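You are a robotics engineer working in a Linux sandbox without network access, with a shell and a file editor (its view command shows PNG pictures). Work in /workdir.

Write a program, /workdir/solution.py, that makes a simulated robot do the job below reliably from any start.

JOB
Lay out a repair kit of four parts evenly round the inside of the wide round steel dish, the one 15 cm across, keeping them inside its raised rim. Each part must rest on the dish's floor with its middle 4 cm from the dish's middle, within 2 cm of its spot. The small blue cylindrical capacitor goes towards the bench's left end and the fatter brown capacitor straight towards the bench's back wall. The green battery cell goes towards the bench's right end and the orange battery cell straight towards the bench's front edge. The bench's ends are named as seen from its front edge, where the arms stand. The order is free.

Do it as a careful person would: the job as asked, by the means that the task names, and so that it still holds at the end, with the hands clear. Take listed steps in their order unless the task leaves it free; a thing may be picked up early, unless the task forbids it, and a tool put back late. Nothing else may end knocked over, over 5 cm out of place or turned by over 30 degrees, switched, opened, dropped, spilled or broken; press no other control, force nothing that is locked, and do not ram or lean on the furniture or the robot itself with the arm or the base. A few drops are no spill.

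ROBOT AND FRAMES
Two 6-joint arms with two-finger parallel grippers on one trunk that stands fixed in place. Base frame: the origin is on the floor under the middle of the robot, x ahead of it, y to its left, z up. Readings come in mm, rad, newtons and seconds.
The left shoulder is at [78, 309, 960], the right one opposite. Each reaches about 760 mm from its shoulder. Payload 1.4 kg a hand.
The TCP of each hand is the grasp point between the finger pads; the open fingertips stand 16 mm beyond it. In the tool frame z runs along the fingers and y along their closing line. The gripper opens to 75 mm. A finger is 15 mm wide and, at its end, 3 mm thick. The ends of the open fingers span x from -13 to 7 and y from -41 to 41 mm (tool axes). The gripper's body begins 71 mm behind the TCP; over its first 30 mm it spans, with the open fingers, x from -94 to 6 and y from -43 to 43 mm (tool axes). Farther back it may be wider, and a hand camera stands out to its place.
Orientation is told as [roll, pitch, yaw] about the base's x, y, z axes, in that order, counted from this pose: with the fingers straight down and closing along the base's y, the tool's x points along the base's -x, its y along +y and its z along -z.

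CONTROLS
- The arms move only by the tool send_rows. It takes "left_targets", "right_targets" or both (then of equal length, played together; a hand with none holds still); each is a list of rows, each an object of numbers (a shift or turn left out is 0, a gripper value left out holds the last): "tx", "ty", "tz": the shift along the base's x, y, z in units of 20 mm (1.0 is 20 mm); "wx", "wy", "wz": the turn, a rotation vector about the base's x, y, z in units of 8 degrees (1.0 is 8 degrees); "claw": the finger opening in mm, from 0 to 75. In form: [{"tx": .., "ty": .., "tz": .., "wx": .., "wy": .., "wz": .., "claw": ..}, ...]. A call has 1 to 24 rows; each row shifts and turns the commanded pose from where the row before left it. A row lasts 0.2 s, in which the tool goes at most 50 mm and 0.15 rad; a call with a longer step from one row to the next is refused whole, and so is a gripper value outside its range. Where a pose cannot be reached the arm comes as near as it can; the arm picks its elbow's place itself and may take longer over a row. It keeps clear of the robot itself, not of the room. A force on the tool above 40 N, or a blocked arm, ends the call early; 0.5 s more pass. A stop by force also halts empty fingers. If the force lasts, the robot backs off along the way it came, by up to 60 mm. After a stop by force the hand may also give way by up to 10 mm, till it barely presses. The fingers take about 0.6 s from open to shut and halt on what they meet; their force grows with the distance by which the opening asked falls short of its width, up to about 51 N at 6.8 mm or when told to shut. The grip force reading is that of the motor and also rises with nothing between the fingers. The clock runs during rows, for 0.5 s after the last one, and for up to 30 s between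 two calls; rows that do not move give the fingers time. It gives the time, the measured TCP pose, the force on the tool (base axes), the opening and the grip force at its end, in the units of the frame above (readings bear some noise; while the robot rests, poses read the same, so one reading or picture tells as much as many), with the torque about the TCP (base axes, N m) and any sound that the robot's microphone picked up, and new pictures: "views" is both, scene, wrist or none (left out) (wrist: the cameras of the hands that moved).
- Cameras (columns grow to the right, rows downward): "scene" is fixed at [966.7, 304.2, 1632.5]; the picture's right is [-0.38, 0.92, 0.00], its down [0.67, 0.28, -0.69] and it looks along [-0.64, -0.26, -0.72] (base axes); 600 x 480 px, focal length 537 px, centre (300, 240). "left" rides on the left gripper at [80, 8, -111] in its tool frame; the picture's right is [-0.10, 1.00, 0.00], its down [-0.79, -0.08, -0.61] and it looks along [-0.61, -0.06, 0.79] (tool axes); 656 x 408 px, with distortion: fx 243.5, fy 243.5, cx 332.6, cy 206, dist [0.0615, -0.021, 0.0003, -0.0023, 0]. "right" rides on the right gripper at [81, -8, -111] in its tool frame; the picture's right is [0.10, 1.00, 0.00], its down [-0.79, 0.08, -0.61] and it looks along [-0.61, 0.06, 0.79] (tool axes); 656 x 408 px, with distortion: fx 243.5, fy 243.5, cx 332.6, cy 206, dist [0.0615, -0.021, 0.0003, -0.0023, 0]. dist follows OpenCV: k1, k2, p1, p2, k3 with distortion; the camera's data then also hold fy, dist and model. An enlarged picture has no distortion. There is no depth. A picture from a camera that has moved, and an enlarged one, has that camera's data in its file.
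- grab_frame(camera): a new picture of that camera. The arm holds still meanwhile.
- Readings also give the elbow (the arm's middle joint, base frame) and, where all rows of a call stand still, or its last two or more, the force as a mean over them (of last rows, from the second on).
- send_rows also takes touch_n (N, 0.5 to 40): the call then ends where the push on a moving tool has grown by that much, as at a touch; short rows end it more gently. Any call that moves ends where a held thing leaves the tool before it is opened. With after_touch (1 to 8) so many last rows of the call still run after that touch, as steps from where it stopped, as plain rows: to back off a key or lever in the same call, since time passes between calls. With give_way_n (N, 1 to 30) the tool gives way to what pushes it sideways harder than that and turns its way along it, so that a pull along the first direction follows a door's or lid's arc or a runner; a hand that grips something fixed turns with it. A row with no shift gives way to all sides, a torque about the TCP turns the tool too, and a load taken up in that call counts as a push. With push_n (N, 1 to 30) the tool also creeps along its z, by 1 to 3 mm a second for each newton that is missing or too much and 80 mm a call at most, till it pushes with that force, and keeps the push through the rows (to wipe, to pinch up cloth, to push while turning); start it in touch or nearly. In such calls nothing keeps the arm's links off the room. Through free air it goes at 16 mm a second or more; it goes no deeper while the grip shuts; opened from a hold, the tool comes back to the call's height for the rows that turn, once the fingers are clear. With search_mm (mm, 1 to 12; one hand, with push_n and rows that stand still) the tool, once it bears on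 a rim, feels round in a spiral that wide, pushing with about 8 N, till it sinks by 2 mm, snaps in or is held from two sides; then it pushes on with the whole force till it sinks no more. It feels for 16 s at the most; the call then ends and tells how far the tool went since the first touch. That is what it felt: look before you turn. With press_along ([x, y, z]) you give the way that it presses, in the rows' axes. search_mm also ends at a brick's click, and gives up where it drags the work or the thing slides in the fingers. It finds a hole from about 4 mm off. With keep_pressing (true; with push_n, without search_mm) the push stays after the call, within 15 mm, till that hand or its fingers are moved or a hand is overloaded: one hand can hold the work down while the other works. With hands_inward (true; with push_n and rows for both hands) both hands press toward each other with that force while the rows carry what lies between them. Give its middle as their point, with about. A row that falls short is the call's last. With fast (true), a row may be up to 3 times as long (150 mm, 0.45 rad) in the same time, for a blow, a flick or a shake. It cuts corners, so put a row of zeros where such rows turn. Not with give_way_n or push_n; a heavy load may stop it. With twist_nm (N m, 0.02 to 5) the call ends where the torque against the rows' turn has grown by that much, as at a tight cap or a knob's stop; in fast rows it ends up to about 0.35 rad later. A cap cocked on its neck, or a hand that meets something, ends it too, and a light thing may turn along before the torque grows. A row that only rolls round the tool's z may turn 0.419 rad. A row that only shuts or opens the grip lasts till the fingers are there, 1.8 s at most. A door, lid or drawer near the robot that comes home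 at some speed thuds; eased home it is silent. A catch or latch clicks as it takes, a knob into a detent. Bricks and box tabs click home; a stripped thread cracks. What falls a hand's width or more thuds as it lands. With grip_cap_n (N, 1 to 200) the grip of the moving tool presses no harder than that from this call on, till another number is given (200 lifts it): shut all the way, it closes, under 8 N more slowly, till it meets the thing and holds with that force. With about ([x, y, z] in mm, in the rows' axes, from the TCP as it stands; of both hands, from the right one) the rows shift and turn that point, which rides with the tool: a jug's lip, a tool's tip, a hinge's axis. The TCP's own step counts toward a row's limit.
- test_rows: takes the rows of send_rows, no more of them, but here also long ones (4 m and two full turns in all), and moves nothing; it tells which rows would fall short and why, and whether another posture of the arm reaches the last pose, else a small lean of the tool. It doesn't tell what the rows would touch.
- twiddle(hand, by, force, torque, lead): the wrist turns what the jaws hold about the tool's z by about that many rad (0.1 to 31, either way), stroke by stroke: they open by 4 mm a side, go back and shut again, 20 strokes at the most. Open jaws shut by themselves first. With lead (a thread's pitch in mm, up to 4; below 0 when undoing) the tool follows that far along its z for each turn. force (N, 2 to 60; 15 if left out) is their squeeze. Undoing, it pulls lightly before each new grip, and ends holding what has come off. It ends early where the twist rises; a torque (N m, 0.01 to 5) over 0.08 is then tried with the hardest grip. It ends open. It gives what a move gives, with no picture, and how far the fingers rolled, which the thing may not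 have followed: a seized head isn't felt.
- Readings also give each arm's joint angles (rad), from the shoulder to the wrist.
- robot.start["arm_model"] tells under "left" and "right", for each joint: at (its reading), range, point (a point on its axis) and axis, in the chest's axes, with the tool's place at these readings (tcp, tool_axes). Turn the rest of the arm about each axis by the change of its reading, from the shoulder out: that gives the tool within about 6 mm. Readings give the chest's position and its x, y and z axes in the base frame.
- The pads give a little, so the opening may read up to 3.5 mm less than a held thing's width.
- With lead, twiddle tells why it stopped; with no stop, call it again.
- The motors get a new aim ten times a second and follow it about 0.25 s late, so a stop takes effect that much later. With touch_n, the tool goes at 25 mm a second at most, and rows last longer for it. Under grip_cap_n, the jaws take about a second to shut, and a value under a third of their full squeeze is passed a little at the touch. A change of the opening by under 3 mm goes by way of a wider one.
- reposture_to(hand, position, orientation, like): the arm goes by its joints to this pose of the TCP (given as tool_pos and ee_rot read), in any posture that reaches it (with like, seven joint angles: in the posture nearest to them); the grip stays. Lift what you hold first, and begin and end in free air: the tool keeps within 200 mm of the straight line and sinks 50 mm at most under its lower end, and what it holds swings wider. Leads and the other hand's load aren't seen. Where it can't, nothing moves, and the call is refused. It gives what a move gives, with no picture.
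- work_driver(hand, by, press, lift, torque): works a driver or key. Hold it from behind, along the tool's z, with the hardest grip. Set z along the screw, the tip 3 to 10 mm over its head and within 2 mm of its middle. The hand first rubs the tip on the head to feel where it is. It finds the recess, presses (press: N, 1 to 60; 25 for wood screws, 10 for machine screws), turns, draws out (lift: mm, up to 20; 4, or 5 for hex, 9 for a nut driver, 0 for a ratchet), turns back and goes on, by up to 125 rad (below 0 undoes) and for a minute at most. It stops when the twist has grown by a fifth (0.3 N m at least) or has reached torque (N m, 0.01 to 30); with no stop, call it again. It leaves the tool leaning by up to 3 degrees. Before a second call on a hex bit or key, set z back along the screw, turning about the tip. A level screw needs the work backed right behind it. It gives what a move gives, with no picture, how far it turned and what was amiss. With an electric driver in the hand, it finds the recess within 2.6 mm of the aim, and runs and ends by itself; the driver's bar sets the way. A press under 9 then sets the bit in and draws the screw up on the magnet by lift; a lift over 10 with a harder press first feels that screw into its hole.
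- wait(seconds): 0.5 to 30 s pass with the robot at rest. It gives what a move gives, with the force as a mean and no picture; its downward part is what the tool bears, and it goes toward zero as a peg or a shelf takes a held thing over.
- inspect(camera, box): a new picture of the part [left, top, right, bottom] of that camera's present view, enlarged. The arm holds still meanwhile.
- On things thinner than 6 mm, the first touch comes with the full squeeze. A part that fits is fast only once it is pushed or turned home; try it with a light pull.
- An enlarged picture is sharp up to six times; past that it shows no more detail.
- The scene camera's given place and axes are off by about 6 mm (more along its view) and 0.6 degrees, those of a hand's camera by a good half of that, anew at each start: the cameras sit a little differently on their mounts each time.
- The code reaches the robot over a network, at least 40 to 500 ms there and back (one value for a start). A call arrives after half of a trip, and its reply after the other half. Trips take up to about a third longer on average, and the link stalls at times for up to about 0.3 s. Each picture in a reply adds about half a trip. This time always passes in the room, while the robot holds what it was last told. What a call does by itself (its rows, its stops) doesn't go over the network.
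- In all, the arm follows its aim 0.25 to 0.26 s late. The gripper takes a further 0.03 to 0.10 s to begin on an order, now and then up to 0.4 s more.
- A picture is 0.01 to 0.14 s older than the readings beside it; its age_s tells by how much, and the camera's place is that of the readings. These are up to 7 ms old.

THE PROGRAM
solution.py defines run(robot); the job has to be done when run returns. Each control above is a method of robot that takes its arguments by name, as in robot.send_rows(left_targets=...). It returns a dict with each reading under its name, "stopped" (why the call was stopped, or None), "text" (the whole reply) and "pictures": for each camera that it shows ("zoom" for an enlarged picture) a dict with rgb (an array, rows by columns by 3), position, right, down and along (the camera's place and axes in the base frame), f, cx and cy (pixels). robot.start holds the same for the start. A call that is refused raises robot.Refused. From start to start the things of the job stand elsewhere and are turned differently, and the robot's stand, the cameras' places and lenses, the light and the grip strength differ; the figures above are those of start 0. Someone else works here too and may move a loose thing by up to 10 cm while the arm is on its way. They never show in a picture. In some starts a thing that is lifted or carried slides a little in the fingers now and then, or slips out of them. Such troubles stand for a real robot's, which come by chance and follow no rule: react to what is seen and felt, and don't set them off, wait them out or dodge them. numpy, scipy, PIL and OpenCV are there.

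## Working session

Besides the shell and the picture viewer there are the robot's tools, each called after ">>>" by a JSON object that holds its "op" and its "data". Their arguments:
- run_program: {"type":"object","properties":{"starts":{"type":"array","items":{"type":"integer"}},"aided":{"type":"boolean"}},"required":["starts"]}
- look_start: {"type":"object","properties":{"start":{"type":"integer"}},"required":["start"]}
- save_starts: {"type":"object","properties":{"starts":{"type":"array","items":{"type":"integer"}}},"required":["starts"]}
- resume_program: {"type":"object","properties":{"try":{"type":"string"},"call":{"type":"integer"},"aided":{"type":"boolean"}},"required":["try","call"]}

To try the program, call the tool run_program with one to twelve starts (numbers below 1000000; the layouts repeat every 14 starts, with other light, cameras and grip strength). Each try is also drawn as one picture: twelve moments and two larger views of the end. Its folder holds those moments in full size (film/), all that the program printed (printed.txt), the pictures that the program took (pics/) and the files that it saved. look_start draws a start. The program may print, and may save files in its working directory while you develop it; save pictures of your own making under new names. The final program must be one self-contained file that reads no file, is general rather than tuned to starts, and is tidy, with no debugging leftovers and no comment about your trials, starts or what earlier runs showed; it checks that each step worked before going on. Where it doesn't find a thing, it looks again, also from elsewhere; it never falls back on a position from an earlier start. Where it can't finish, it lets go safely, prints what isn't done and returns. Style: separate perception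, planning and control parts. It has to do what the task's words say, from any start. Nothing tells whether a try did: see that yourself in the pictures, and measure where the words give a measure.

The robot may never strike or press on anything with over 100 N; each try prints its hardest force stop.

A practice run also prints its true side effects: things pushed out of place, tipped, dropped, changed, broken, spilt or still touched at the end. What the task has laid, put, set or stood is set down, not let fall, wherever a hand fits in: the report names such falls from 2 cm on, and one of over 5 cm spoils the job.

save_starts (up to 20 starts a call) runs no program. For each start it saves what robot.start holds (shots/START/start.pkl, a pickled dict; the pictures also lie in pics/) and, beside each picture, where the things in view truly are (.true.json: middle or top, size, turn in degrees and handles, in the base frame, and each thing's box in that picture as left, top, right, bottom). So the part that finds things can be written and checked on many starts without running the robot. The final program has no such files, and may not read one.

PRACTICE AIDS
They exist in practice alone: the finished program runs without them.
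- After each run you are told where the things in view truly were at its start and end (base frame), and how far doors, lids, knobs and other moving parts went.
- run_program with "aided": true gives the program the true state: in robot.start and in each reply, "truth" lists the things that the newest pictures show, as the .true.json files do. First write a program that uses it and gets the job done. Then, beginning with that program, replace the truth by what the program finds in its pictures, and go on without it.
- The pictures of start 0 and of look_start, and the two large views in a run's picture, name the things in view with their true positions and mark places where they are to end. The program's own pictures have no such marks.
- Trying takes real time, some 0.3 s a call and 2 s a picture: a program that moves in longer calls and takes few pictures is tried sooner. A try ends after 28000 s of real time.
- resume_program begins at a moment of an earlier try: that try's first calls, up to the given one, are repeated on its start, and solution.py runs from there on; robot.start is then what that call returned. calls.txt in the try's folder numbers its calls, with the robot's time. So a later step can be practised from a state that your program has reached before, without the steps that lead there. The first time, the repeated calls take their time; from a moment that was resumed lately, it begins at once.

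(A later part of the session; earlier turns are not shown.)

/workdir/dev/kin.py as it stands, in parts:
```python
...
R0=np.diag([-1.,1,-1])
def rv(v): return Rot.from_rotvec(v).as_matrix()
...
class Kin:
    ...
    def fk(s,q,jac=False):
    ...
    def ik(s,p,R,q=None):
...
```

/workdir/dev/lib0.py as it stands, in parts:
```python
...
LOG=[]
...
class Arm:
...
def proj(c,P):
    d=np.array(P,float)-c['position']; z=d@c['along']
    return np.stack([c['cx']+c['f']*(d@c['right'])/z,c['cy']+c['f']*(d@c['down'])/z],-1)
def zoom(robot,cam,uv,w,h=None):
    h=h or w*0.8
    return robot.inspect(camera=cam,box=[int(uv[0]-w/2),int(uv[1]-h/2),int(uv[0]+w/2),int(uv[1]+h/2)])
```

View /workdir/dev/a.png

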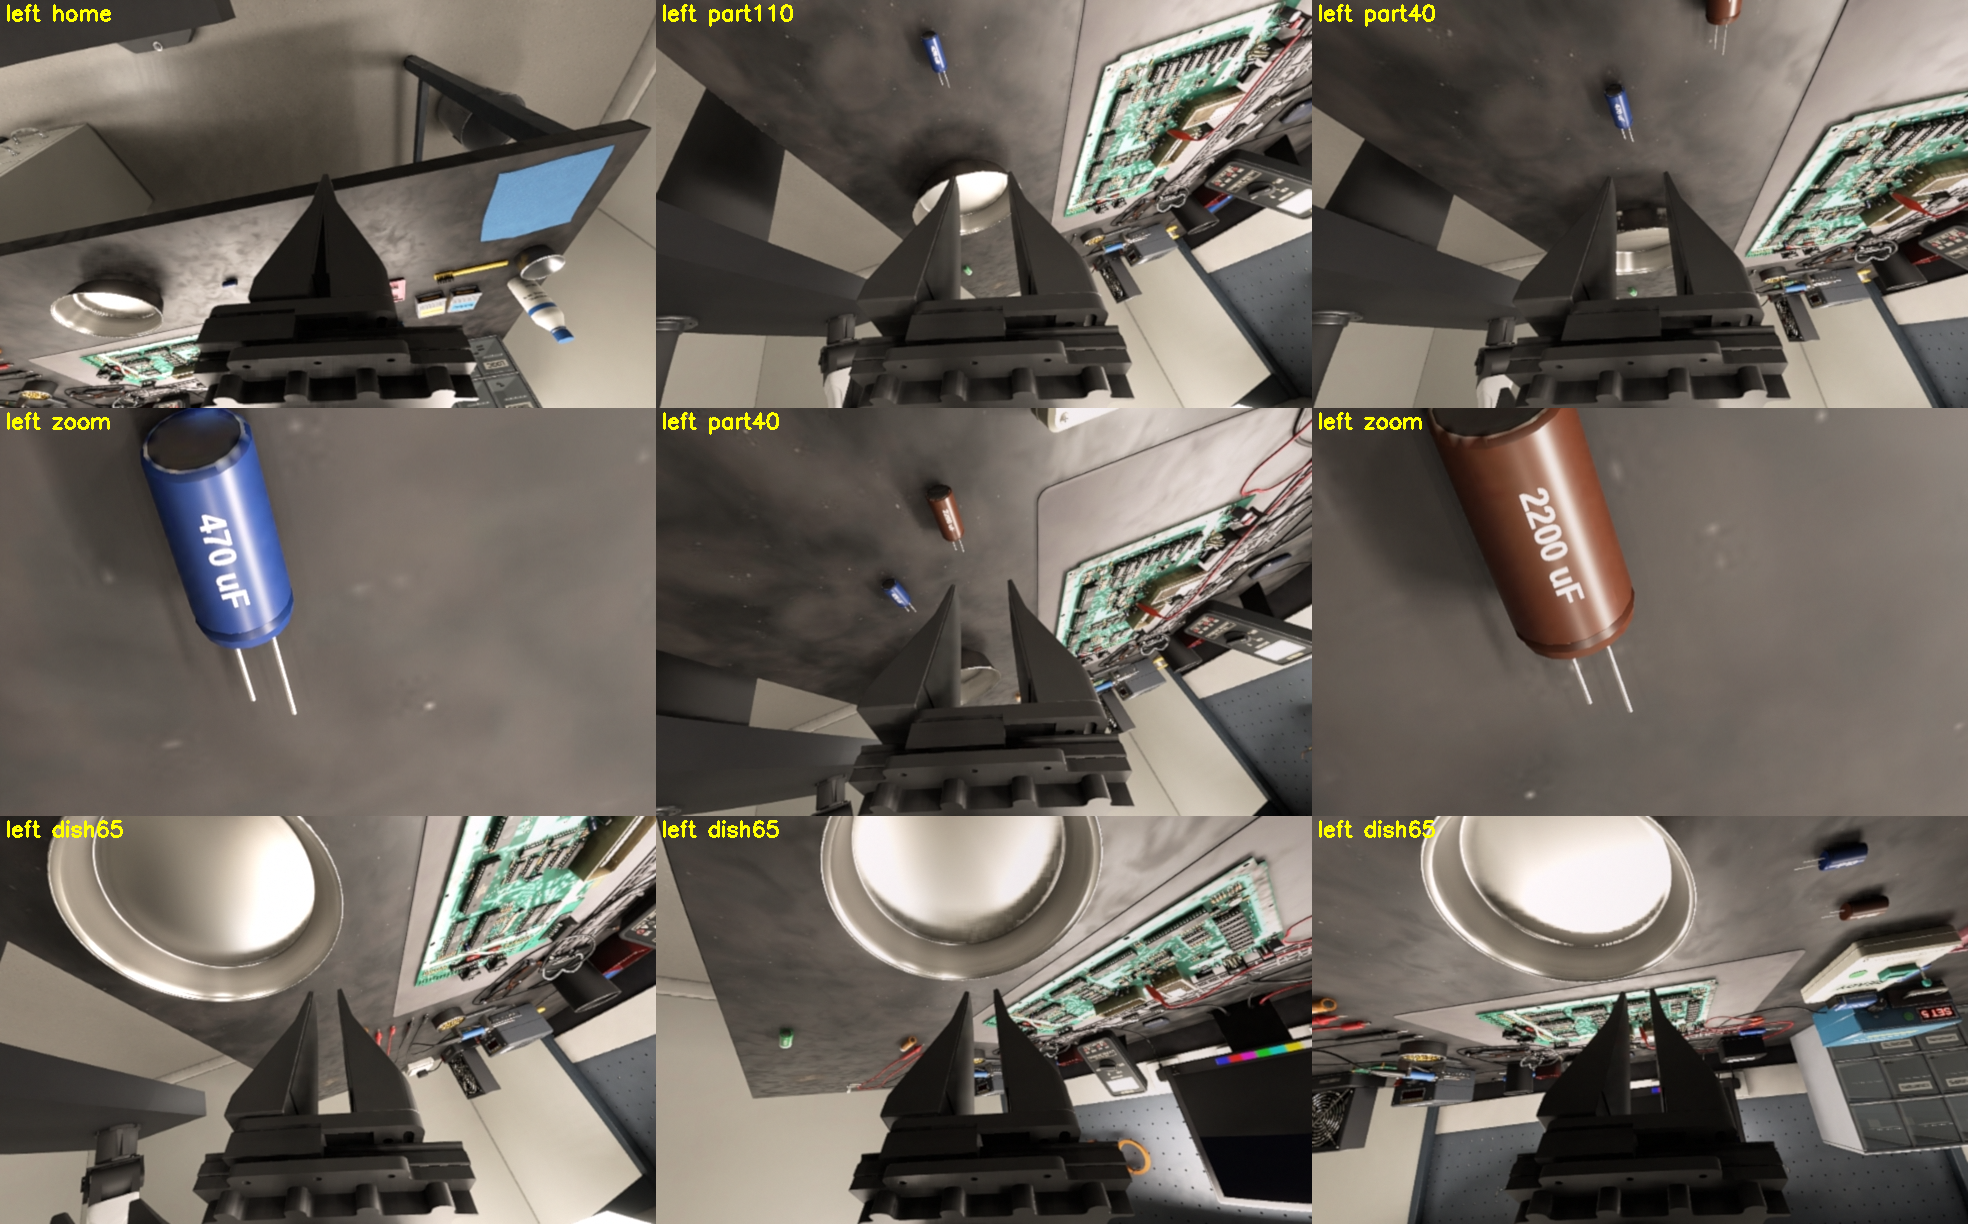

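```bash
cd /workdir; cat > dev/an1.py <<'E'
import pickle,sys; sys.path.insert(0,'dev')
from kin import *
np.set_printoptions(suppress=True,linewidth=200,precision=1)
L=pickle.load(open(sys.argv[1]+'/log.pkl','rb'))
st=pickle.load(open('shots/2/start.pkl','rb'))
K={s:Kin(st,s) for s in('left','right')}
last={}
for t,r in L:
    if 'cmd' not in r: continue
    s=t.split()[0]; k=K[s]
    q=np.array(r[s+'_joint angles'])
    qc,e=k.ik(*r['cmd'],q)
    p,R=k.fk(q)
    dq=q-last.get(s,q); last[s]=q
    print(t[:14].ljust(14),'fk',p-r[s+'_tool_pos'],'| read-cmd mrad',(1000*(q-qc))[k.J].round(0),'| moved',(1000*dq)[k.J].round(0), [x['centre'][:2] for x in r['truth'] if 'dish' in x['name']])
E
python3 dev/an1.py runs/003_start2
```

```text
left home      fk [-0.  -0.1  0.3] | read-cmd mrad [-0. 12.  5. -1. -0. -2.] | moved [0. 0. 0. 0. 0. 0.] [[509.0, 93.0]]
left part110   fk [-0.2 -0.3  0. ] | read-cmd mrad [-4. -7. -9. 17.  5.  2.] | moved [ 670.  618. -670.  -66. -458. -899.] [[509.0, 93.0]]
left part70    fk [ 0.3 -0.  -0.2] | read-cmd mrad [ -4. -16.  10.  -3.  -0.  -0.] | moved [  3. 103. -23.  14.   2.   0.] [[509.0, 93.0]]
left part40    fk [-0.1  0.7 -0.1] | read-cmd mrad [-5. -8. -0.  2. -3. -2.] | moved [  0.  66.   4. -16.   0.   0.] [[509.0, 93.0]]
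left part110   fk [ 0.3 -0.2  0.8] | read-cmd mrad [-2.  5.  9. -6.  3.  2.] | moved [  -1. -157.   38.  -21.   -4.    0.] [[509.0, 93.0]]
left part110   fk [ 0.2 -0.1 -0.3] | read-cmd mrad [ 3. -7. 17.  6.  9. 10.] | moved [ -96.  197. -342.   42.   -1. -101.] [[509.0, 93.0]]
left part70    fk [-0.2  0.4  0.4] | read-cmd mrad [ -0. -24.  15.  -7.   6.   5.] | moved [  -2.   -8.  134. -106.    0.   -5.] [[509.0, 93.0]]
left part40    fk [-0.2  0.2 -0. ] | read-cmd mrad [  2. -16.  12.  -6.   3.   5.] | moved [ 3. 69. -7. -4.  1.  1.] [[509.0, 93.0]]
left part110   fk [ 0.  -0.2  0.3] | read-cmd mrad [  3.  24. -11.  14.   9.   6.] | moved [  -1.  -27. -162.  122.   -1.   -1.] [[509.0, 93.0]]
left dish110   fk [0.2 0.4 0.3] | read-cmd mrad [ -2. -12.   6.   2.  -2.  -5.] | moved [ 434. -149.  189. -220.   19.  473.] [[509.0, 93.0]]
left dish65    fk [-0.3 -0.5  0.8] | read-cmd mrad [  0.  -3. -21.  18.  -3.  -4.] | moved [  4. 124. -81.  60.   5.   0.] [[509.0, 93.0]]
left dish110   fk [-0.3 -0.5 -0.4] | read-cmd mrad [ 0. 19. -4.  1.  1. -2.] | moved [ -2. -92.  70. -60.  -2.   3.] [[509.0, 93.0]]
left dish110   fk [0.5 0.4 0.4] | read-cmd mrad [-4. 13. -6.  0. -4. -7.] | moved [  52. -185.  288. -185.  229.  847.] [[509.0, 93.0]]
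left dish65    fk [ 0.1 -0.2  0.5] | read-cmd mrad [ 0. 10. -4.  1.  0. -6.] | moved [   4.  -27.  220. -193.    4.    1.] [[509.0, 93.0]]
left dish110   fk [ 0.1  0.6 -0.3] | read-cmd mrad [-2. -3. 14. -7.  0. -6.] | moved [  -2.   11. -199.  185.    0.    0.] [[509.0, 93.0]]
left dish110   fk [-0.   0.1 -0.4] | read-cmd mrad [-1.  9.  3. -3. -9. -4.] | moved [ -5. -66. 110. -39. 373. 686.] [[509.0, 93.0]]
left dish65    fk [0.1 0.7 0.2] | read-cmd mrad [-1.  7. -3.  4. -4. -4.] | moved [   0.  -16.  194. -179.    5.    0.] [[509.0, 93.0]]
left dish110   fk [ 0.3  0.3 -0.2] | read-cmd mrad [ 1.  0. 11. -4. -4. -4.] | moved [   2.    7. -185.  178.    0.    0.] [[509.0, 93.0]]
left dish110   fk [ 0.1 -0.   0.1] | read-cmd mrad [ -4.  -4. -17.   8.   3.   2.] | moved [  38.  277. -533.  342. -200. -426.] [[509.0, 93.0]]
left dish65    fk [ 0.1 -0.   0.1] | read-cmd mrad [ 0. -8. -5.  5.  4.  4.] | moved [  4. 102. -10.  17.   1.   2.] [[509.0, 93.0]]
left dish110   fk [-0.1  0.2  0.2] | read-cmd mrad [ 1. 21. -7.  4.  4.  4.] | moved [  1. -77.  21. -21.   0.   0.] [[509.0, 93.0]]
left park      fk [0.1 0.3 0.2] | read-cmd mrad [ 4.  8. -9. -6.  5.  9.] | moved [-431. -917. 1017.  152.   16.   93.] [[509.0, 93.0]]
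right home     fk [-0.4 -0.1 -0.5] | read-cmd mrad [  3.  14. -11.  11.   5.   7.] | moved [0. 0. 0. 0. 0. 0.] [[509.0, 93.0]]
right part110  fk [-0.3  0.3  0.1] | read-cmd mrad [  5.  -9.  12. -10.   8.  12.] | moved [ -733.   148.    17.   -84.  -426. -2295.] [[509.0, 93.0]]
right part70   fk [-0.3 -0.1  0. ] | read-cmd mrad [ 3. -7. -2. -3.  8. 10.] | moved [  -2.    2.  145. -152.    0.   -2.] [[509.0, 93.0]]
right part40   fk [0.3 0.1 0.6] | read-cmd mrad [  3. -11.  -6.   1.   8.  10.] | moved [   0.   12.   94. -110.    0.    0.] [[509.0, 93.0]]
right part110  fk [-0.2  0.2  0.2] | read-cmd mrad [ 5.  1.  3. -3.  8. 12.] | moved [   2.   -3. -248.  269.    0.    2.] [[509.0, 93.0]]
right part110  fk [-0.5 -0.1 -0.6] | read-cmd mrad [  5. -16.  17.  -8.  10.   6.] | moved [ -11.  431. -631. -171.  -21.  -14.] [[509.0, 93.0]]
right part70   fk [ 0.   0.4 -0.1] | read-cmd mrad [  3.  -8.  12. -10.   3.   6.] | moved [   0.  148. -133.   90.    0.    0.] [[509.0, 93.0]]
right part40   fk [-0.1 -0.2  0.1] | read-cmd mrad [  2. -19.  16. -11.   2.   5.] | moved [ 0. 52. -5. -3.  2.  0.] [[509.0, 93.0]]
right part110  fk [-0.  -0.1 -0.2] | read-cmd mrad [ 3. -0. -5.  0.  7.  4.] | moved [  -2. -183.  113.  -77.   -5.   -2.] [[509.0, 93.0]]
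right dish110  fk [ 0.3 -0.4 -0.8] | read-cmd mrad [ -2.  -1. -11.   4.  -2.  -8.] | moved [ 620.  100.  -96. -433.   82.  668.] [[509.0, 93.0]]
right dish65   fk [ 0.2 -0.   0.7] | read-cmd mrad [ -3. -22.  12. -16.  -4.  -4.] | moved [   0.  125. -131.   93.    2.    2.] [[513.0, 97.0]]
right dish110  fk [ 0.3 -0.   0. ] | read-cmd mrad [-2. 21. -7. 11.  5. -4.] | moved [   0. -103.  136.  -86.    5.    2.] [[548.0, 141.0]]
right dish110  fk [ 0.6 -0.4 -0.2] | read-cmd mrad [ -3.   1. -15.   5.  -2.  -4.] | moved [  80.   -7. -113.  150.  324.  817.] [[548.0, 141.0]]
right dish65   fk [-0.2  0.3 -0.1] | read-cmd mrad [ 1. 14. -3. -2.  0. -1.] | moved [   4.   12.  173. -115.    2.    3.] [[548.0, 141.0]]
right dish110  fk [ 0.3 -0.3  0.2] | read-cmd mrad [ -1. -10. -15.   2.   0.  -1.] | moved [  -2.  -24. -170.  110.    0.    0.] [[548.0, 141.0]]
right dish110  fk [ 0.   0.1 -0.1] | read-cmd mrad [ -3. -11.  -4.  -4.  -7. -11.] | moved [  7. -73. 116.  73. 377. 697.] [[548.0, 141.0]]
right dish65   fk [0.6 0.1 0.1] | read-cmd mrad [-3. -1. -6.  2. -3.  1.] | moved [  -2.  145. -114.   88.   -2.   14.] [[548.0, 141.0]]
right dish110  fk [-0.3  0.2 -0.1] | read-cmd mrad [ -0.  11. -19.  13.  -4.   1.] | moved [   4. -121.   94.  -68.    4.   -2.] [[548.0, 141.0]]
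right dish110  fk [-0.4  0.7  0.8] | read-cmd mrad [  3. -14.  -5.   2.   3.   6.] | moved [  -5.   -7.   21. -164. -309. -452.] [[548.0, 141.0]]
right dish65   fk [0.2 0.4 1.3] | read-cmd mrad [  4.  -7. -22.  -1.   5.   4.] | moved [   1.  150. -155.   97.    2.   -2.] [[548.0, 141.0]]
right dish110  fk [-0.  -0.5 -0.2] | read-cmd mrad [  1.  20. -28.  19.   1.   2.] | moved [  -3. -113.  126.  -76.   -4.   -2.] [[548.0, 141.0]]
right park     fk [-0.  -0.1 -0.1] | read-cmd mrad [ 4.  7. -7. -2.  0.  6.] | moved [-711. -992. 1038.  583.  -31. -185.] [[548.0, 141.0]]
```

```bash
cd /workdir; cat > dev/e3.py <<'E'
def hand(az,al,be=0):
    az,al,be=np.radians([az,al,be])
    return rv([0,0,az-np.pi])@rv([be,0,0])@rv([0,-al,0])@R0
def run(robot):
    out=[]
    A=Arm(robot,'right')
    def go(tag,d,**kw):
        r=A.go(A.cp+d,**kw); out.append((tag,A.cp.copy(),A.cR.copy(),{k:v for k,v in r.items() if k!='pictures'})); return r
    for name,P,R in (('near',[430,-450,905],hand(-150,25)),('far',[585,-440,905],hand(-160,32))):
        A.go(np.array(P)+[0,0,50],R,claw=24)
        go(name+' at',np.array([0,0,-35.]))
        for i in range(2):
            r=robot.wait(seconds=2); out.append((name+' wait',A.cp.copy(),A.cR.copy(),r))
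        for ax in (2,0,1):
            for sg,n in ((-1,5),(1,10),(-1,10),(1,5)):
                for i in range(n): go(name+' ax%d'%ax,sg*np.eye(3)[ax]*(3 if ax==2 else 2))
        A.go(A.cp+[0,0,20]); A.go(A.cp-[0,0,20])
        A.go(A.cp+[0,0,885-A.p[2]])
        z0=A.cp[2]-A.p[2]
        for i in range(17):
            go(name+' down',np.array([0,0,-2.5]),hold=2)
            if A.cp[2]-A.p[2]<z0-12: break
        for i in range(12): go(name+' up',np.array([0,0,3.]),hold=2)
        A.go(A.cp+[0,0,40])
    pickle.dump(out,open('out.pkl','wb'))
E
cat dev/kin.py dev/lib0.py dev/e3.py > solution.py
cat > dev/an2.py <<'E'
import pickle,sys; sys.path.insert(0,'dev')
from kin import *
import matplotlib; matplotlib.use('Agg')
E
python3 dev/an2.py
```

```text
Traceback (most recent call last):
  File "/workdir/dev/an2.py", line 3, in <module>
    import matplotlib; matplotlib.use('Agg')
    ^^^^^^^^^^^^^^^^^
ModuleNotFoundError: No module named 'matplotlib'
```

>>> {"op": "run_program", "data": {"starts": [1,3], "aided": true}}

```text
start 1: the program ran to its end; ended at 280 s after 248 calls; force stops 0; side effects: none; picture: runs/004_start1/film.png
truly, at the start (base frame, mm): capacitor middle [491.0, 282.0, 856.0], turned -90.0 degrees; steel parts dish middle [499.0, -81.0, 871.0], turned -90.0 degrees; capacitor middle [519.0, 393.0, 858.0], turned -90.0 degrees; battery cell middle [468.0, -274.0, 857.0], turned -90.0 degrees; battery cell middle [596.0, -253.0, 857.0], turned -90.0 degrees; windowed chip middle [653.0, 528.0, 859.0], turned -92.0 degrees; tester socket lever middle [685.0, 440.0, 901.0], turned to 0.0 degrees (shut 0.0, open 85.0); chip tray middle [672.0, 550.0, 854.0], turned -90.0 degrees
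truly, at the end (base frame, mm): capacitor middle [491.0, 282.0, 856.0], turned -90.0 degrees; steel parts dish middle [499.0, -81.0, 871.0], turned -90.0 degrees; capacitor middle [519.0, 393.0, 858.0], turned -90.0 degrees; battery cell middle [468.0, -274.0, 857.0], turned -90.0 degrees; battery cell middle [596.0, -253.0, 857.0], turned -90.0 degrees; red test probe middle [634.0, -316.0, 856.0], turned -90.0 degrees; red test lead middle [654.0, -571.0, 852.0]; red banana plug middle [666.0, -295.0, 855.0], turned 63.0 degrees; black test probe middle [706.0, -316.0, 856.0], turned -90.0 degrees; black test lead middle [724.0, -571.0, 852.0]; black banana plug middle [738.0, -295.0, 855.0], turned 82.0 degrees; soldering iron cord middle [802.0, -507.0, 858.0]; brass wool tip cleaner middle [795.0, -322.0, 864.0], turned -90.0 degrees; soldering iron middle [874.0, -400.0, 892.0], turned -90.0 degrees; iron stand middle [893.0, -400.0, 875.0], turned -90.0 degrees; small circuit board middle [895.0, -540.0, 856.0], turned -90.0 degrees
truly, parts that move: tester socket lever turns from 0 (shut) to 85 (open) degrees: 0 at the start, 0 to 0 on the way, 0 at the end; top tool cabinet drawer slides from 0 (shut) to 335 (open) mm: 0 at the start, 0 to 0 on the way, 0 at the end
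9, 0.7] open 24.2 0.1 None
right t 253.3 cmd [ 585.  -440.   874.8] err [-0.4 -1.   1.6] rot [ 0.03 -0.08  0.11] F [-0.9, 0.0, 0.1] open 24.2 0.2 None
right t 254.7 cmd [ 585.  -440.   872.3] err [-0.2 -0.9  1.8] rot [-0.02 -0.22  0.05] F [1.9, -0.9, 0.5] open 24.2 0.0 None
right t 256.2 cmd [ 585.  -440.   869.8] err [ 0.5 -1.3  3.9] rot [-0.08 -0.49  0.07] F [1.9, -0.2, 1.1] open 24.2 0.0 None
right t 257.5 cmd [ 585.  -440.   867.3] err [ 0.  -1.3  3.5] rot [-0.03 -0.35  0.13] F [2.0, -0.7, 0.6] open 24.2 0.1 None
right t 258.9 cmd [ 585.  -440.   864.8] err [-0.5 -0.8  4.1] rot [-0.03 -0.35  0.13] F [-0.3, 0.2, 1.7] open 24.2 0.0 None
right t 260.3 cmd [ 585.  -440.   862.3] err [ 0.4 -1.3  5.9] rot [-0.15 -0.57  0.07] F [0.7, -1.0, 2.4] open 24.1 0.1 None
right t 261.7 cmd [ 585.  -440.   859.8] err [ 0.4 -1.2  8.3] rot [-0.15 -0.57 -0.05] F [2.1, -0.9, 3.0] open 24.1 0.1 None
right t 263.1 cmd [ 585.  -440.   862.8] err [ 0.4 -1.3  5.4] rot [-0.06 -0.54  0.07] F [-3.9, 1.4, 1.9] open 24.1 0.3 None
right t 264.5 cmd [ 585.  -440.   865.8] err [ 0.3 -1.5  2.6] rot [-0.06 -0.54  0.07] F [-0.9, 0.3, 0.5] open 24.2 0.1 None
right t 265.9 cmd [ 585.  -440.   868.8] err [ 0.2 -1.  -0.2] rot [-0.15 -0.45 -0.02] F [-5.3, 1.0, -0.9] open 24.2 0.1 None
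right t 267.4 cmd [ 585.  -440.   871.8] err [-1.8 -0.7 -3. ] rot [0.1  0.01 0.06] F [-2.7, 0.7, -1.1] open 24.2 0.0 None
right t 268.8 cmd [ 585.  -440.   874.8] err [-0.6 -1.2 -0.9] rot [-0.02 -0.22  0.05] F [-4.7, 1.2, -1.4] open 24.2 0.0 None
right t 270.1 cmd [ 585.  -440.   877.8] err [-1.4 -0.7 -3.6] rot [0.15 0.15 0.  ] F [-4.2, 0.6, -1.5] open 24.2 0.0 None
right t 271.5 cmd [ 585.  -440.   880.8] err [-1.6 -0.6 -4.3] rot [0.15 0.15 0.  ] F [-2.8, 1.5, -1.4] open 24.2 0.1 None
right t 272.9 cmd [ 585.  -440.   883.8] err [-2.3 -0.7 -5.6] rot [ 0.16  0.27 -0.08] F [-3.4, 1.8, -0.9] open 24.2 0.0 None
right t 274.4 cmd [ 585.  -440.   886.8] err [-2.7 -0.6 -7.5] rot [ 0.27  0.55 -0.02] F [-2.6, 0.9, -2.0] open 24.2 0.1 None
right t 275.7 cmd [ 585.  -440.   889.8] err [-2.1 -0.1 -6.4] rot [0.21 0.41 0.04] F [-3.2, 0.5, -1.0] open 24.2 0.0 None
right t 277.1 cmd [ 585.  -440.   892.8] err [-1.7 -0.3 -6. ] rot [0.21 0.41 0.04] F [-5.7, 1.4, -2.4] open 24.2 0.1 None
right t 278.5 cmd [ 585.  -440.   895.8] err [-2.1  0.1 -7.3] rot [0.22 0.54 0.07] F [-2.2, 0.9, -2.6] open 24.2 0.1 None
right t 279.7 cmd [ 585.  -440.   935.8] err [ 2.2 -0.7  5.5] rot [-0.23 -0.91  0.06] F [-9.5, 2.7, -2.5] open 24.2 0.0 None

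start 3: the program ran to its end; ended at 234 s after 238 calls; force stops 0; side effects: none; picture: runs/004_start3/film.png
truly, at the start (base frame, mm): capacitor middle [407.0, 216.0, 856.0], turned -90.0 degrees; steel parts dish middle [423.0, 85.0, 871.0], turned -90.0 degrees; capacitor middle [439.0, 278.0, 858.0], turned -90.0 degrees; battery cell middle [478.0, -306.0, 857.0], turned -90.0 degrees; battery cell middle [531.0, -289.0, 857.0], turned -90.0 degrees; blue wiping cloth middle [424.0, 778.0, 851.0]; windowed chip middle [603.0, 478.0, 859.0], turned -92.0 degrees; spare memory chip middle [602.0, 535.0, 858.0], turned -95.0 degrees; chip tray middle [622.0, 500.0, 854.0], turned -90.0 degrees; tester socket lever middle [635.0, 389.0, 901.0], turned to 0.0 degrees (shut 0.0, open 85.0); windowed chip middle [641.0, 478.0, 859.0], turned -87.0 degrees; spare memory chip middle [642.0, 535.0, 858.0], turned -86.0 degrees; test key middle [642.0, 330.0, 878.0], slid to -0.0 (shut 0.0, open 2.0)
truly, at the end (base frame, mm): capacitor middle [407.0, 216.0, 856.0], turned -90.0 degrees; steel parts dish middle [423.0, 85.0, 871.0], turned -90.0 degrees; capacitor middle [439.0, 278.0, 858.0], turned -90.0 degrees; battery cell middle [478.0, -306.0, 857.0], turned -90.0 degrees; battery cell middle [531.0, -289.0, 857.0], turned -90.0 degrees; red test probe middle [585.0, -366.0, 856.0], turned -90.0 degrees; black test probe middle [656.0, -366.0, 856.0], turned -90.0 degrees; red banana plug middle [616.0, -345.0, 855.0], turned 68.0 degrees; black banana plug middle [688.0, -345.0, 855.0], turned 82.0 degrees; brass wool tip cleaner middle [745.0, -372.0, 864.0], turned -90.0 degrees; red test lead middle [604.0, -622.0, 852.0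]; soldering iron middle [824.0, -450.0, 892.0], turned -90.0 degrees; soldering iron cord middle [752.0, -557.0, 858.0]; black test lead middle [674.0, -622.0, 852.0]; iron stand middle [842.0, -450.0, 875.0], turned -90.0 degrees; reading glasses middle [844.0, -295.0, 858.0], turned -102.0 degrees
truly, parts that move: tester socket lever turns from 0 (shut) to 85 (open) degrees: 0 at the start, 0 to 0 on the way, 0 at the end; test key slides from 0 (shut) to 2 (open) mm: -0 at the start, -0 to -0 on the way, -0 at the end; top tool cabinet drawer slides from 0 (shut) to 335 (open) mm: 0 at the start, 0 to 0 on the way, 0 at the end
-3.8, 1.4] open 23.7 0.2 None
right t 210.4 cmd [ 585.  -440.   892.6] err [ -2.1  -0.6 -11.3] rot [0.43 1.1  0.07] F [8.8, -4.4, 2.1] open 23.8 0.0 None
right t 211.7 cmd [ 585.  -440.   890.1] err [-1.9 -0.6 -8.8] rot [0.34 1.07 0.01] F [7.2, -3.4, 1.4] open 23.7 0.0 None
right t 212.9 cmd [ 585.  -440.   887.6] err [-1.6 -0.8 -6.6] rot [0.36 1.01 0.02] F [9.2, -3.7, 2.1] open 23.7 0.1 None
right t 214.2 cmd [ 585.  -440.   885.1] err [-2.  -0.7 -4.3] rot [ 0.28  0.8  -0.02] F [5.6, -2.2, 2.0] open 23.7 0.1 None
right t 215.4 cmd [ 585.  -440.   882.6] err [-1.5 -0.8 -2. ] rot [ 0.3   0.75 -0.02] F [8.7, -3.4, 2.2] open 23.7 0.3 None
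right t 216.7 cmd [ 585.  -440.   880.1] err [-1.5 -0.6  0.3] rot [0.21 0.41 0.04] F [6.6, -2.6, 3.3] open 23.7 0.4 None
right t 218.0 cmd [ 585.  -440.   877.6] err [-1.  -0.7  2.7] rot [ 0.16  0.27 -0.02] F [8.4, -3.2, 3.9] open 23.8 0.3 None
right t 219.2 cmd [ 585.  -440.   880.6] err [-1.1 -0.8 -0.1] rot [ 0.16  0.27 -0.02] F [3.1, -1.5, 1.9] open 23.7 0.3 None
right t 220.5 cmd [ 585.  -440.   883.6] err [-1.1 -0.5 -3. ] rot [0.16 0.27 0.09] F [-0.4, -0.4, -0.7] open 23.7 0.0 None
right t 221.7 cmd [ 585.  -440.   886.6] err [-1.8 -0.3 -5.3] rot [0.29 0.5  0.04] F [-3.7, -0.1, -2.3] open 23.7 0.1 None
right t 223.0 cmd [ 585.  -440.   889.6] err [-1.3 -0.4 -4.9] rot [ 0.21  0.41 -0.02] F [-3.5, 0.9, -2.0] open 23.7 0.1 None
right t 224.2 cmd [ 585.  -440.   892.6] err [-1.2 -0.5 -3.3] rot [ 0.16  0.27 -0.02] F [-3.5, 2.1, -1.3] open 23.7 0.1 None
right t 225.5 cmd [ 585.  -440.   895.6] err [-0.8 -1.  -3.5] rot [ 0.16  0.27 -0.02] F [-4.2, 1.2, -2.4] open 23.7 0.1 None
right t 226.8 cmd [ 585.  -440.   898.6] err [-1.6 -0.3 -5.4] rot [0.3  0.45 0.1 ] F [-3.0, 1.1, -2.6] open 23.7 0.0 None
right t 228.0 cmd [ 585.  -440.   901.6] err [-1.3 -0.3 -4.2] rot [0.21 0.41 0.04] F [-5.0, 2.0, -2.8] open 23.7 0.2 None
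right t 229.3 cmd [ 585.  -440.   904.6] err [-0.4 -0.7 -2.5] rot [0.15 0.15 0.  ] F [-1.7, -0.2, -0.5] open 23.7 0.0 None
right t 230.5 cmd [ 585.  -440.   907.6] err [-0.1 -0.7 -1.4] rot [ 0.08  0.06 -0.06] F [-1.4, -0.7, -0.2] open 23.7 0.2 None
right t 231.8 cmd [ 585.  -440.   910.6] err [-0.7 -0.7 -2.7] rot [ 0.11  0.13 -0.03] F [-4.5, 1.0, -1.6] open 23.7 0.1 None
right t 233.0 cmd [ 585.  -440.   913.6] err [-0.8 -0.6 -1.6] rot [0.17 0.09 0.12] F [-4.9, 0.9, -1.8] open 23.7 0.1 None
right t 234.1 cmd [ 585.  -440.   953.6] err [-0.9  0.3  5.9] rot [-0.2  -0.71  0.01] F [-10.1, 3.0, -3.0] open 23.7 0.1 None
```

```bash
cd /workdir; cat > dev/an2.py <<'E'
import pickle,sys; sys.path.insert(0,'dev')
import numpy as np
for run in sys.argv[1:]:
    O=pickle.load(open(run+'/out.pkl','rb'))
    for name in('near','far'):
        print(run,name,'at/wait',[(np.array(r['right_tool_pos'])-cp).round(1).tolist() for t,cp,cR,r in O if t in(name+' at',name+' wait')])
        for ax in (2,0,1):
            S=[(cp,np.array(r['right_tool_pos'])) for t,cp,cR,r in O if t==name+' ax%d'%ax]
            c0=S[0][0][ax]
            print(' ax',ax,' '.join('%.0f:%.1f'%(c[ax]-c0,p[ax]-c0) for c,p in S))
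            if ax!=2: print('     z',' '.join('%.1f'%(p[2]-c[2]) for c,p in S))
        print(' down',' '.join('%.1f:%.1f(%.0f)'%(cp[2],r['right_tool_pos'][2],r['right_force'][2]) for t,cp,cR,r in O if t==name+' down'))
        print(' up',' '.join('%.1f:%.1f(%.0f)'%(cp[2],r['right_tool_pos'][2],r['right_force'][2]) for t,cp,cR,r in O if t==name+' up'))
E
python3 dev/an2.py runs/004_start1 runs/004_start3
```

```text
runs/004_start1 near at/wait [[0.6, 0.2, 3.2], [0.5, 0.3, 3.1], [0.4, 0.3, 2.9]]
 ax 2 0:3.7 -3:2.1 -6:-1.8 -9:-5.6 -12:-8.0 -9:-7.8 -6:-7.7 -3:-5.0 0:-2.1 3:-1.2 6:0.7 9:3.1 12:6.5 15:9.0 18:10.9 15:11.0 12:11.2 9:8.1 6:6.4 3:3.6 0:1.9 -3:-0.3 -6:-2.3 -9:-5.7 -12:-7.8 -9:-7.9 -6:-5.8 -3:-4.1 0:-1.9 3:0.0
 ax 0 0:0.9 -2:-1.4 -4:-4.2 -6:-6.2 -8:-8.1 -6:-8.1 -4:-6.6 -2:-3.7 0:-1.9 2:-0.6 4:2.1 6:4.0 8:6.2 10:8.2 12:9.7 10:9.5 8:8.3 6:5.7 4:3.9 2:2.6 0:0.1 -2:-1.5 -4:-3.6 -6:-5.4 -8:-7.5 -6:-7.2 -4:-6.7 -2:-6.4 0:-2.7 2:-0.6
     z -2.8 -4.0 -3.7 -4.3 -3.5 -3.7 -2.6 0.4 0.1 -0.1 1.3 1.5 1.6 1.7 0.7 0.8 0.2 -2.3 -3.7 -3.9 -4.1 -3.2 -3.4 -2.7 -2.9 -3.0 -3.0 -2.7 0.4 0.3
 ax 1 0:-0.6 -2:-1.9 -4:-3.4 -6:-5.6 -8:-7.2 -6:-6.8 -4:-5.9 -2:-4.9 0:-2.0 2:0.0 4:1.8 6:5.4 8:7.9 10:10.0 12:12.3 10:11.4 8:10.5 6:9.2 4:5.2 2:3.6 0:1.3 -2:-0.7 -4:-2.7 -6:-4.9 -8:-8.1 -6:-7.2 -4:-6.2 -2:-5.7 0:-3.7 2:-0.5
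     z 1.4 1.7 1.6 1.0 1.2 1.2 1.3 0.8 -0.7 -1.4 -2.2 -3.7 -3.1 -4.2 -3.0 -2.9 -3.0 -2.9 -0.7 0.4 0.9 0.1 0.2 0.4 0.4 0.4 0.6 0.6 -0.3 -1.9
 down 883.6:888.9(1) 881.1:885.7(1) 878.6:884.1(2) 876.1:881.0(2) 873.6:879.3(1) 871.1:876.6(1) 868.6:873.9(1) 866.1:872.1(2) 863.6:869.1(1) 861.1:868.0(3) 858.6:867.9(5) 856.1:867.7(8) 853.6:867.6(8) 851.1:867.5(9) 848.6:867.3(9)
 up 851.6:867.5(8) 854.6:867.6(7) 857.6:867.8(5) 860.6:868.0(2) 863.6:867.9(2) 866.6:868.1(1) 869.6:868.8(0) 872.6:871.2(-1) 875.6:872.4(-2) 878.6:874.2(-2) 881.6:875.5(-1) 884.6:877.4(-2)
runs/004_start1 far at/wait [[-3.4, -0.3, -9.3], [-3.4, -0.2, -9.0], [-2.5, -0.3, -7.4]]
 ax 2 0:-7.5 -3:-10.1 -6:-10.3 -9:-13.0 -12:-17.1 -9:-16.6 -6:-13.9 -3:-11.6 0:-6.7 3:-0.3 6:2.9 9:9.0 12:10.9 15:13.5 18:16.1 15:16.0 12:12.0 9:8.2 6:6.6 3:-1.3 0:-3.0 -3:-4.9 -6:-10.2 -9:-12.0 -12:-15.3 -9:-16.0 -6:-14.8 -3:-9.6 0:-7.2 3:-3.8
 ax 0 0:1.3 -2:-2.5 -4:-3.9 -6:-5.9 -8:-8.3 -6:-8.0 -4:-5.7 -2:-2.9 0:-0.6 2:1.2 4:3.7 6:6.0 8:8.1 10:9.0 12:11.4 10:10.9 8:8.9 6:4.7 4:3.6 2:1.5 0:-0.9 -2:-3.0 -4:-4.9 -6:-5.9 -8:-8.4 -6:-8.4 -4:-5.8 -2:-2.8 0:0.3 2:1.7
     z -5.8 -7.2 -6.8 -7.6 -7.2 -7.2 -3.0 3.4 4.1 3.9 4.0 4.5 4.7 4.2 3.7 2.5 -1.7 -9.1 -7.9 -8.0 -7.4 -7.6 -6.4 -7.0 -7.4 -7.6 -3.4 1.9 3.1 3.2
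 ax 1 0:1.1 -2:0.0 -4:-1.2 -6:-4.1 -8:-6.5 -6:-5.5 -4:-4.4 -2:-2.9 0:-1.3 2:1.7 4:3.2 6:5.7 8:7.0 10:9.3 12:10.6 10:10.1 8:8.5 6:8.3 4:7.2 2:4.1 0:2.6 -2:0.7 -4:-2.2 -6:-4.4 -8:-6.7 -6:-6.7 -4:-6.0 -2:-4.3 0:-2.7 2:0.0
     z 3.5 2.9 3.8 4.3 4.1 4.3 0.6 -0.5 -3.1 -4.8 -4.8 -7.0 -7.2 -7.7 -8.5 -8.5 -8.4 -8.3 -7.7 -4.1 -0.5 -0.5 1.5 3.1 3.2 4.2 4.7 1.6 -2.4 -4.0
 down 889.8:884.8(1) 887.3:884.6(1) 884.8:882.8(1) 882.3:881.7(0) 879.8:880.6(1) 877.3:878.0(1) 874.8:876.4(0) 872.3:874.1(0) 869.8:873.7(1) 867.3:870.8(1) 864.8:868.9(2) 862.3:868.2(2) 859.8:868.1(3)
 up 862.8:868.2(2) 865.8:868.4(0) 868.8:868.6(-1) 871.8:868.8(-1) 874.8:873.9(-1) 877.8:874.2(-2) 880.8:876.5(-1) 883.8:878.2(-1) 886.8:879.3(-2) 889.8:883.4(-1) 892.8:886.8(-2) 895.8:888.5(-3)
runs/004_start3 near at/wait [[1.6, 1.1, 4.8], [0.9, 0.7, 4.6], [0.9, 0.7, 4.5]]
 ax 2 0:5.5 -3:3.7 -6:0.5 -9:-3.6 -12:-6.3 -9:-6.1 -6:-6.3 -3:-4.6 0:-3.2 3:-0.5 6:2.0 9:3.2 12:6.0 15:8.6 18:11.0 15:11.0 12:10.7 9:8.7 6:6.6 3:3.9 0:2.1 -3:-0.4 -6:-1.7 -9:-4.2 -12:-7.9 -9:-7.6 -6:-7.8 -3:-4.9 0:-3.4 3:0.2
 ax 0 0:1.2 -2:0.3 -4:-2.9 -6:-4.3 -8:-5.9 -6:-5.8 -4:-5.7 -2:-4.4 0:-2.1 2:-0.3 4:2.4 6:4.7 8:6.2 10:8.1 12:10.5 10:10.4 8:9.2 6:7.3 4:4.2 2:1.9 0:0.6 -2:-1.9 -4:-3.0 -6:-5.7 -8:-8.0 -6:-7.9 -4:-6.7 -2:-4.3 0:-2.0 2:0.7
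     z -2.6 -3.4 -4.9 -4.4 -3.5 -3.7 -3.7 -2.5 -0.5 1.0 1.0 1.2 1.6 2.2 1.2 1.5 0.1 -1.6 -4.3 -4.0 -3.5 -3.2 -4.1 -4.2 -3.5 -3.8 -3.0 -0.5 1.0 1.1
 ax 1 0:0.0 -2:-1.2 -4:-2.0 -6:-4.2 -8:-6.1 -6:-5.5 -4:-5.0 -2:-3.7 0:-1.6 2:0.1 4:2.9 6:5.6 8:7.4 10:9.2 12:11.2 10:10.7 8:9.6 6:8.8 4:7.3 2:5.0 0:2.6 -2:0.6 -4:-2.7 -6:-3.9 -8:-6.7 -6:-6.4 -4:-4.9 -2:-4.1 0:-2.5 2:0.1
     z 1.7 1.8 1.0 1.0 1.4 1.3 1.4 1.3 0.3 -0.4 -3.1 -2.5 -3.5 -3.8 -4.1 -4.2 -4.3 -4.2 -3.6 -3.5 -0.6 0.5 1.9 0.9 1.1 1.3 1.7 0.5 -1.8 -2.1
 down 879.8:884.9(2) 877.3:882.5(2) 874.8:880.1(2) 872.3:877.5(1) 869.8:874.8(1) 867.3:873.1(3) 864.8:872.1(2) 862.3:872.0(4) 859.8:871.7(6) 857.3:871.6(7) 854.8:871.5(9) 852.3:871.2(11)
 up 855.3:871.4(8) 858.3:871.5(7) 861.3:871.9(4) 864.3:872.0(3) 867.3:872.2(1) 870.3:873.0(-1) 873.3:874.0(-1) 876.3:875.4(-1) 879.3:876.8(-2) 882.3:878.6(-2) 885.3:880.2(-2) 888.3:881.3(-2)
runs/004_start3 far at/wait [[-2.2, 1.3, -9.1], [-2.2, 1.6, -9.4], [-2.2, 1.7, -9.3]]
 ax 2 0:-7.3 -3:-11.5 -6:-13.5 -9:-17.0 -12:-19.2 -9:-19.4 -6:-17.2 -3:-9.9 0:-5.8 3:0.8 6:3.3 9:5.1 12:10.2 15:16.6 18:21.1 15:19.8 12:13.4 9:9.7 6:3.6 3:2.3 0:-4.8 -3:-7.4 -6:-8.5 -9:-14.6 -12:-17.2 -9:-17.3 -6:-13.4 -3:-9.9 0:-5.4 3:-1.5
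 ax 0 0:-0.3 -2:-2.4 -4:-4.9 -6:-6.4 -8:-8.6 -6:-8.8 -4:-5.7 -2:-1.9 0:0.1 2:1.8 4:3.7 6:5.5 8:8.0 10:10.2 12:11.2 10:11.4 8:6.9 6:6.0 4:3.9 2:1.1 0:-0.9 -2:-2.5 -4:-4.1 -6:-5.8 -8:-8.2 -6:-8.3 -4:-4.6 -2:-2.5 0:-0.3 2:2.3
     z -7.4 -7.6 -7.4 -8.2 -7.5 -7.8 -3.0 4.8 3.0 4.5 4.6 3.8 4.7 4.5 3.8 4.3 -6.7 -7.9 -8.4 -8.1 -8.1 -8.1 -7.7 -8.3 -6.8 -7.2 -0.9 3.8 4.1 3.7
 ax 1 0:1.3 -2:-0.1 -4:-2.4 -6:-4.7 -8:-6.5 -6:-5.8 -4:-4.6 -2:-3.3 0:-2.1 2:1.1 4:3.1 6:5.5 8:7.9 10:9.6 12:11.5 10:10.5 8:9.4 6:9.1 4:7.1 2:4.0 0:2.6 -2:0.8 -4:-1.5 -6:-4.1 -8:-6.8 -6:-5.9 -4:-4.2 -2:-3.4 0:-1.3 2:0.7
     z 3.0 3.4 3.8 3.2 3.1 3.2 -0.4 -0.3 -1.7 -7.8 -8.4 -8.1 -7.3 -7.4 -7.2 -7.5 -6.7 -4.7 -4.4 0.9 1.2 2.5 4.0 4.2 4.8 4.6 0.0 -0.2 -6.8 -7.3
 down 890.1:881.3(1) 887.6:881.0(2) 885.1:880.8(2) 882.6:880.6(2) 880.1:880.4(3) 877.6:880.3(4)
 up 880.6:880.5(2) 883.6:880.6(-1) 886.6:881.3(-2) 889.6:884.7(-2) 892.6:889.3(-1) 895.6:892.1(-2) 898.6:893.2(-3) 901.6:897.4(-3) 904.6:902.1(-0) 907.6:906.2(-0) 910.6:907.9(-2) 913.6:912.0(-2)
```

```bash
cd /workdir; cat > dev/e4.py <<'E'
def hand(az,al,be=0):
    az,al,be=np.radians([az,al,be])
    return rv([0,0,az-np.pi])@rv([be,0,0])@rv([0,-al,0])@R0
def keep(tag,r): LOG.append((tag,r))
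def run(robot):
    T=robot.start['truth']; keep('start',robot.start)
    sc=robot.start['pictures']['scene']
    D=[np.array(t['centre']) for t in T if 'dish' in t['name']][0]
    keep('scene dish',zoom(robot,'scene',proj(sc,D),150))
    for t in T:
        if t['name'] in('capacitor','battery cell'):
            try: keep('scene part',zoom(robot,'scene',proj(sc,t['centre']),100))
            except robot.Refused as e: print(e)
    AA={s:Arm(robot,s) for s in('left','right')}
    for side,sg in(('left',1),('right',-1)):
        A=AA[side]
        A.go([260,400*sg,1020],hand(180,10),claw=26)
    for side,sg,nm in (('left',1,'capacitor'),('right',-1,'battery cell')):
        A=AA[side]
        base=np.array([60,300*sg])
        def go(p,R,claw,tag):
            p=np.array(p,float)
            for extra in range(0,40,3):
                u=p[:2]-base; u/=np.linalg.norm(u)
                R2=rv(np.radians(extra)*np.array([u[1],-u[0],0]))@R
                q,e=A.k.ik(p+[0,0,25],R2,A.q)
                if e<1: break
            r=A.go(p+[0,0,5],R2,claw=claw,views='wrist'); r['cmd']=(A.cp,A.cR); keep(side+' '+tag,r); return r
        for cl in (0,60):
            r=A.go(claw=cl,hold=4); keep(side+' tips',robot.inspect(camera=side,box=[252,130,412,230]))
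        for t in T:
            if t['name']==nm:
                P=np.array(t['centre'])
                for h in (85,45):
                    r=go(P+[0,0,h],hand(90*sg,22),26,'part')
                    c=r['pictures'][side]
                    keep(side+' zoom',zoom(robot,side,proj(c,P),160,100))
                A.go(A.cp+[-20,0,30])
        for az,al,off in ((90*sg,25,[40,0,0]),(180,30,[0,40*sg,0]),(135*sg,25,[-40,0,0])):
            D=[np.array(t['centre']) for t in LOG[-1][1]['truth']+T if 'dish' in t['name']][0]
            go(D+off+[0,0,75],hand(az,al),14,'dish')
            go(D+off+[0,0,55],hand(az,al),14,'dish')
        go(D+[-50,30*sg,110],hand(135*sg,15),14,'dish')
        A.go([260,400*sg,1020],hand(180,10),claw=26)
    pickle.dump(LOG,open('log.pkl','wb'))
E
cat dev/kin.py dev/lib0.py dev/e4.py > solution.py; sed -i 's/^        print(s.side,.t.,r.*$//' solution.py
```

```text
(no output)
```

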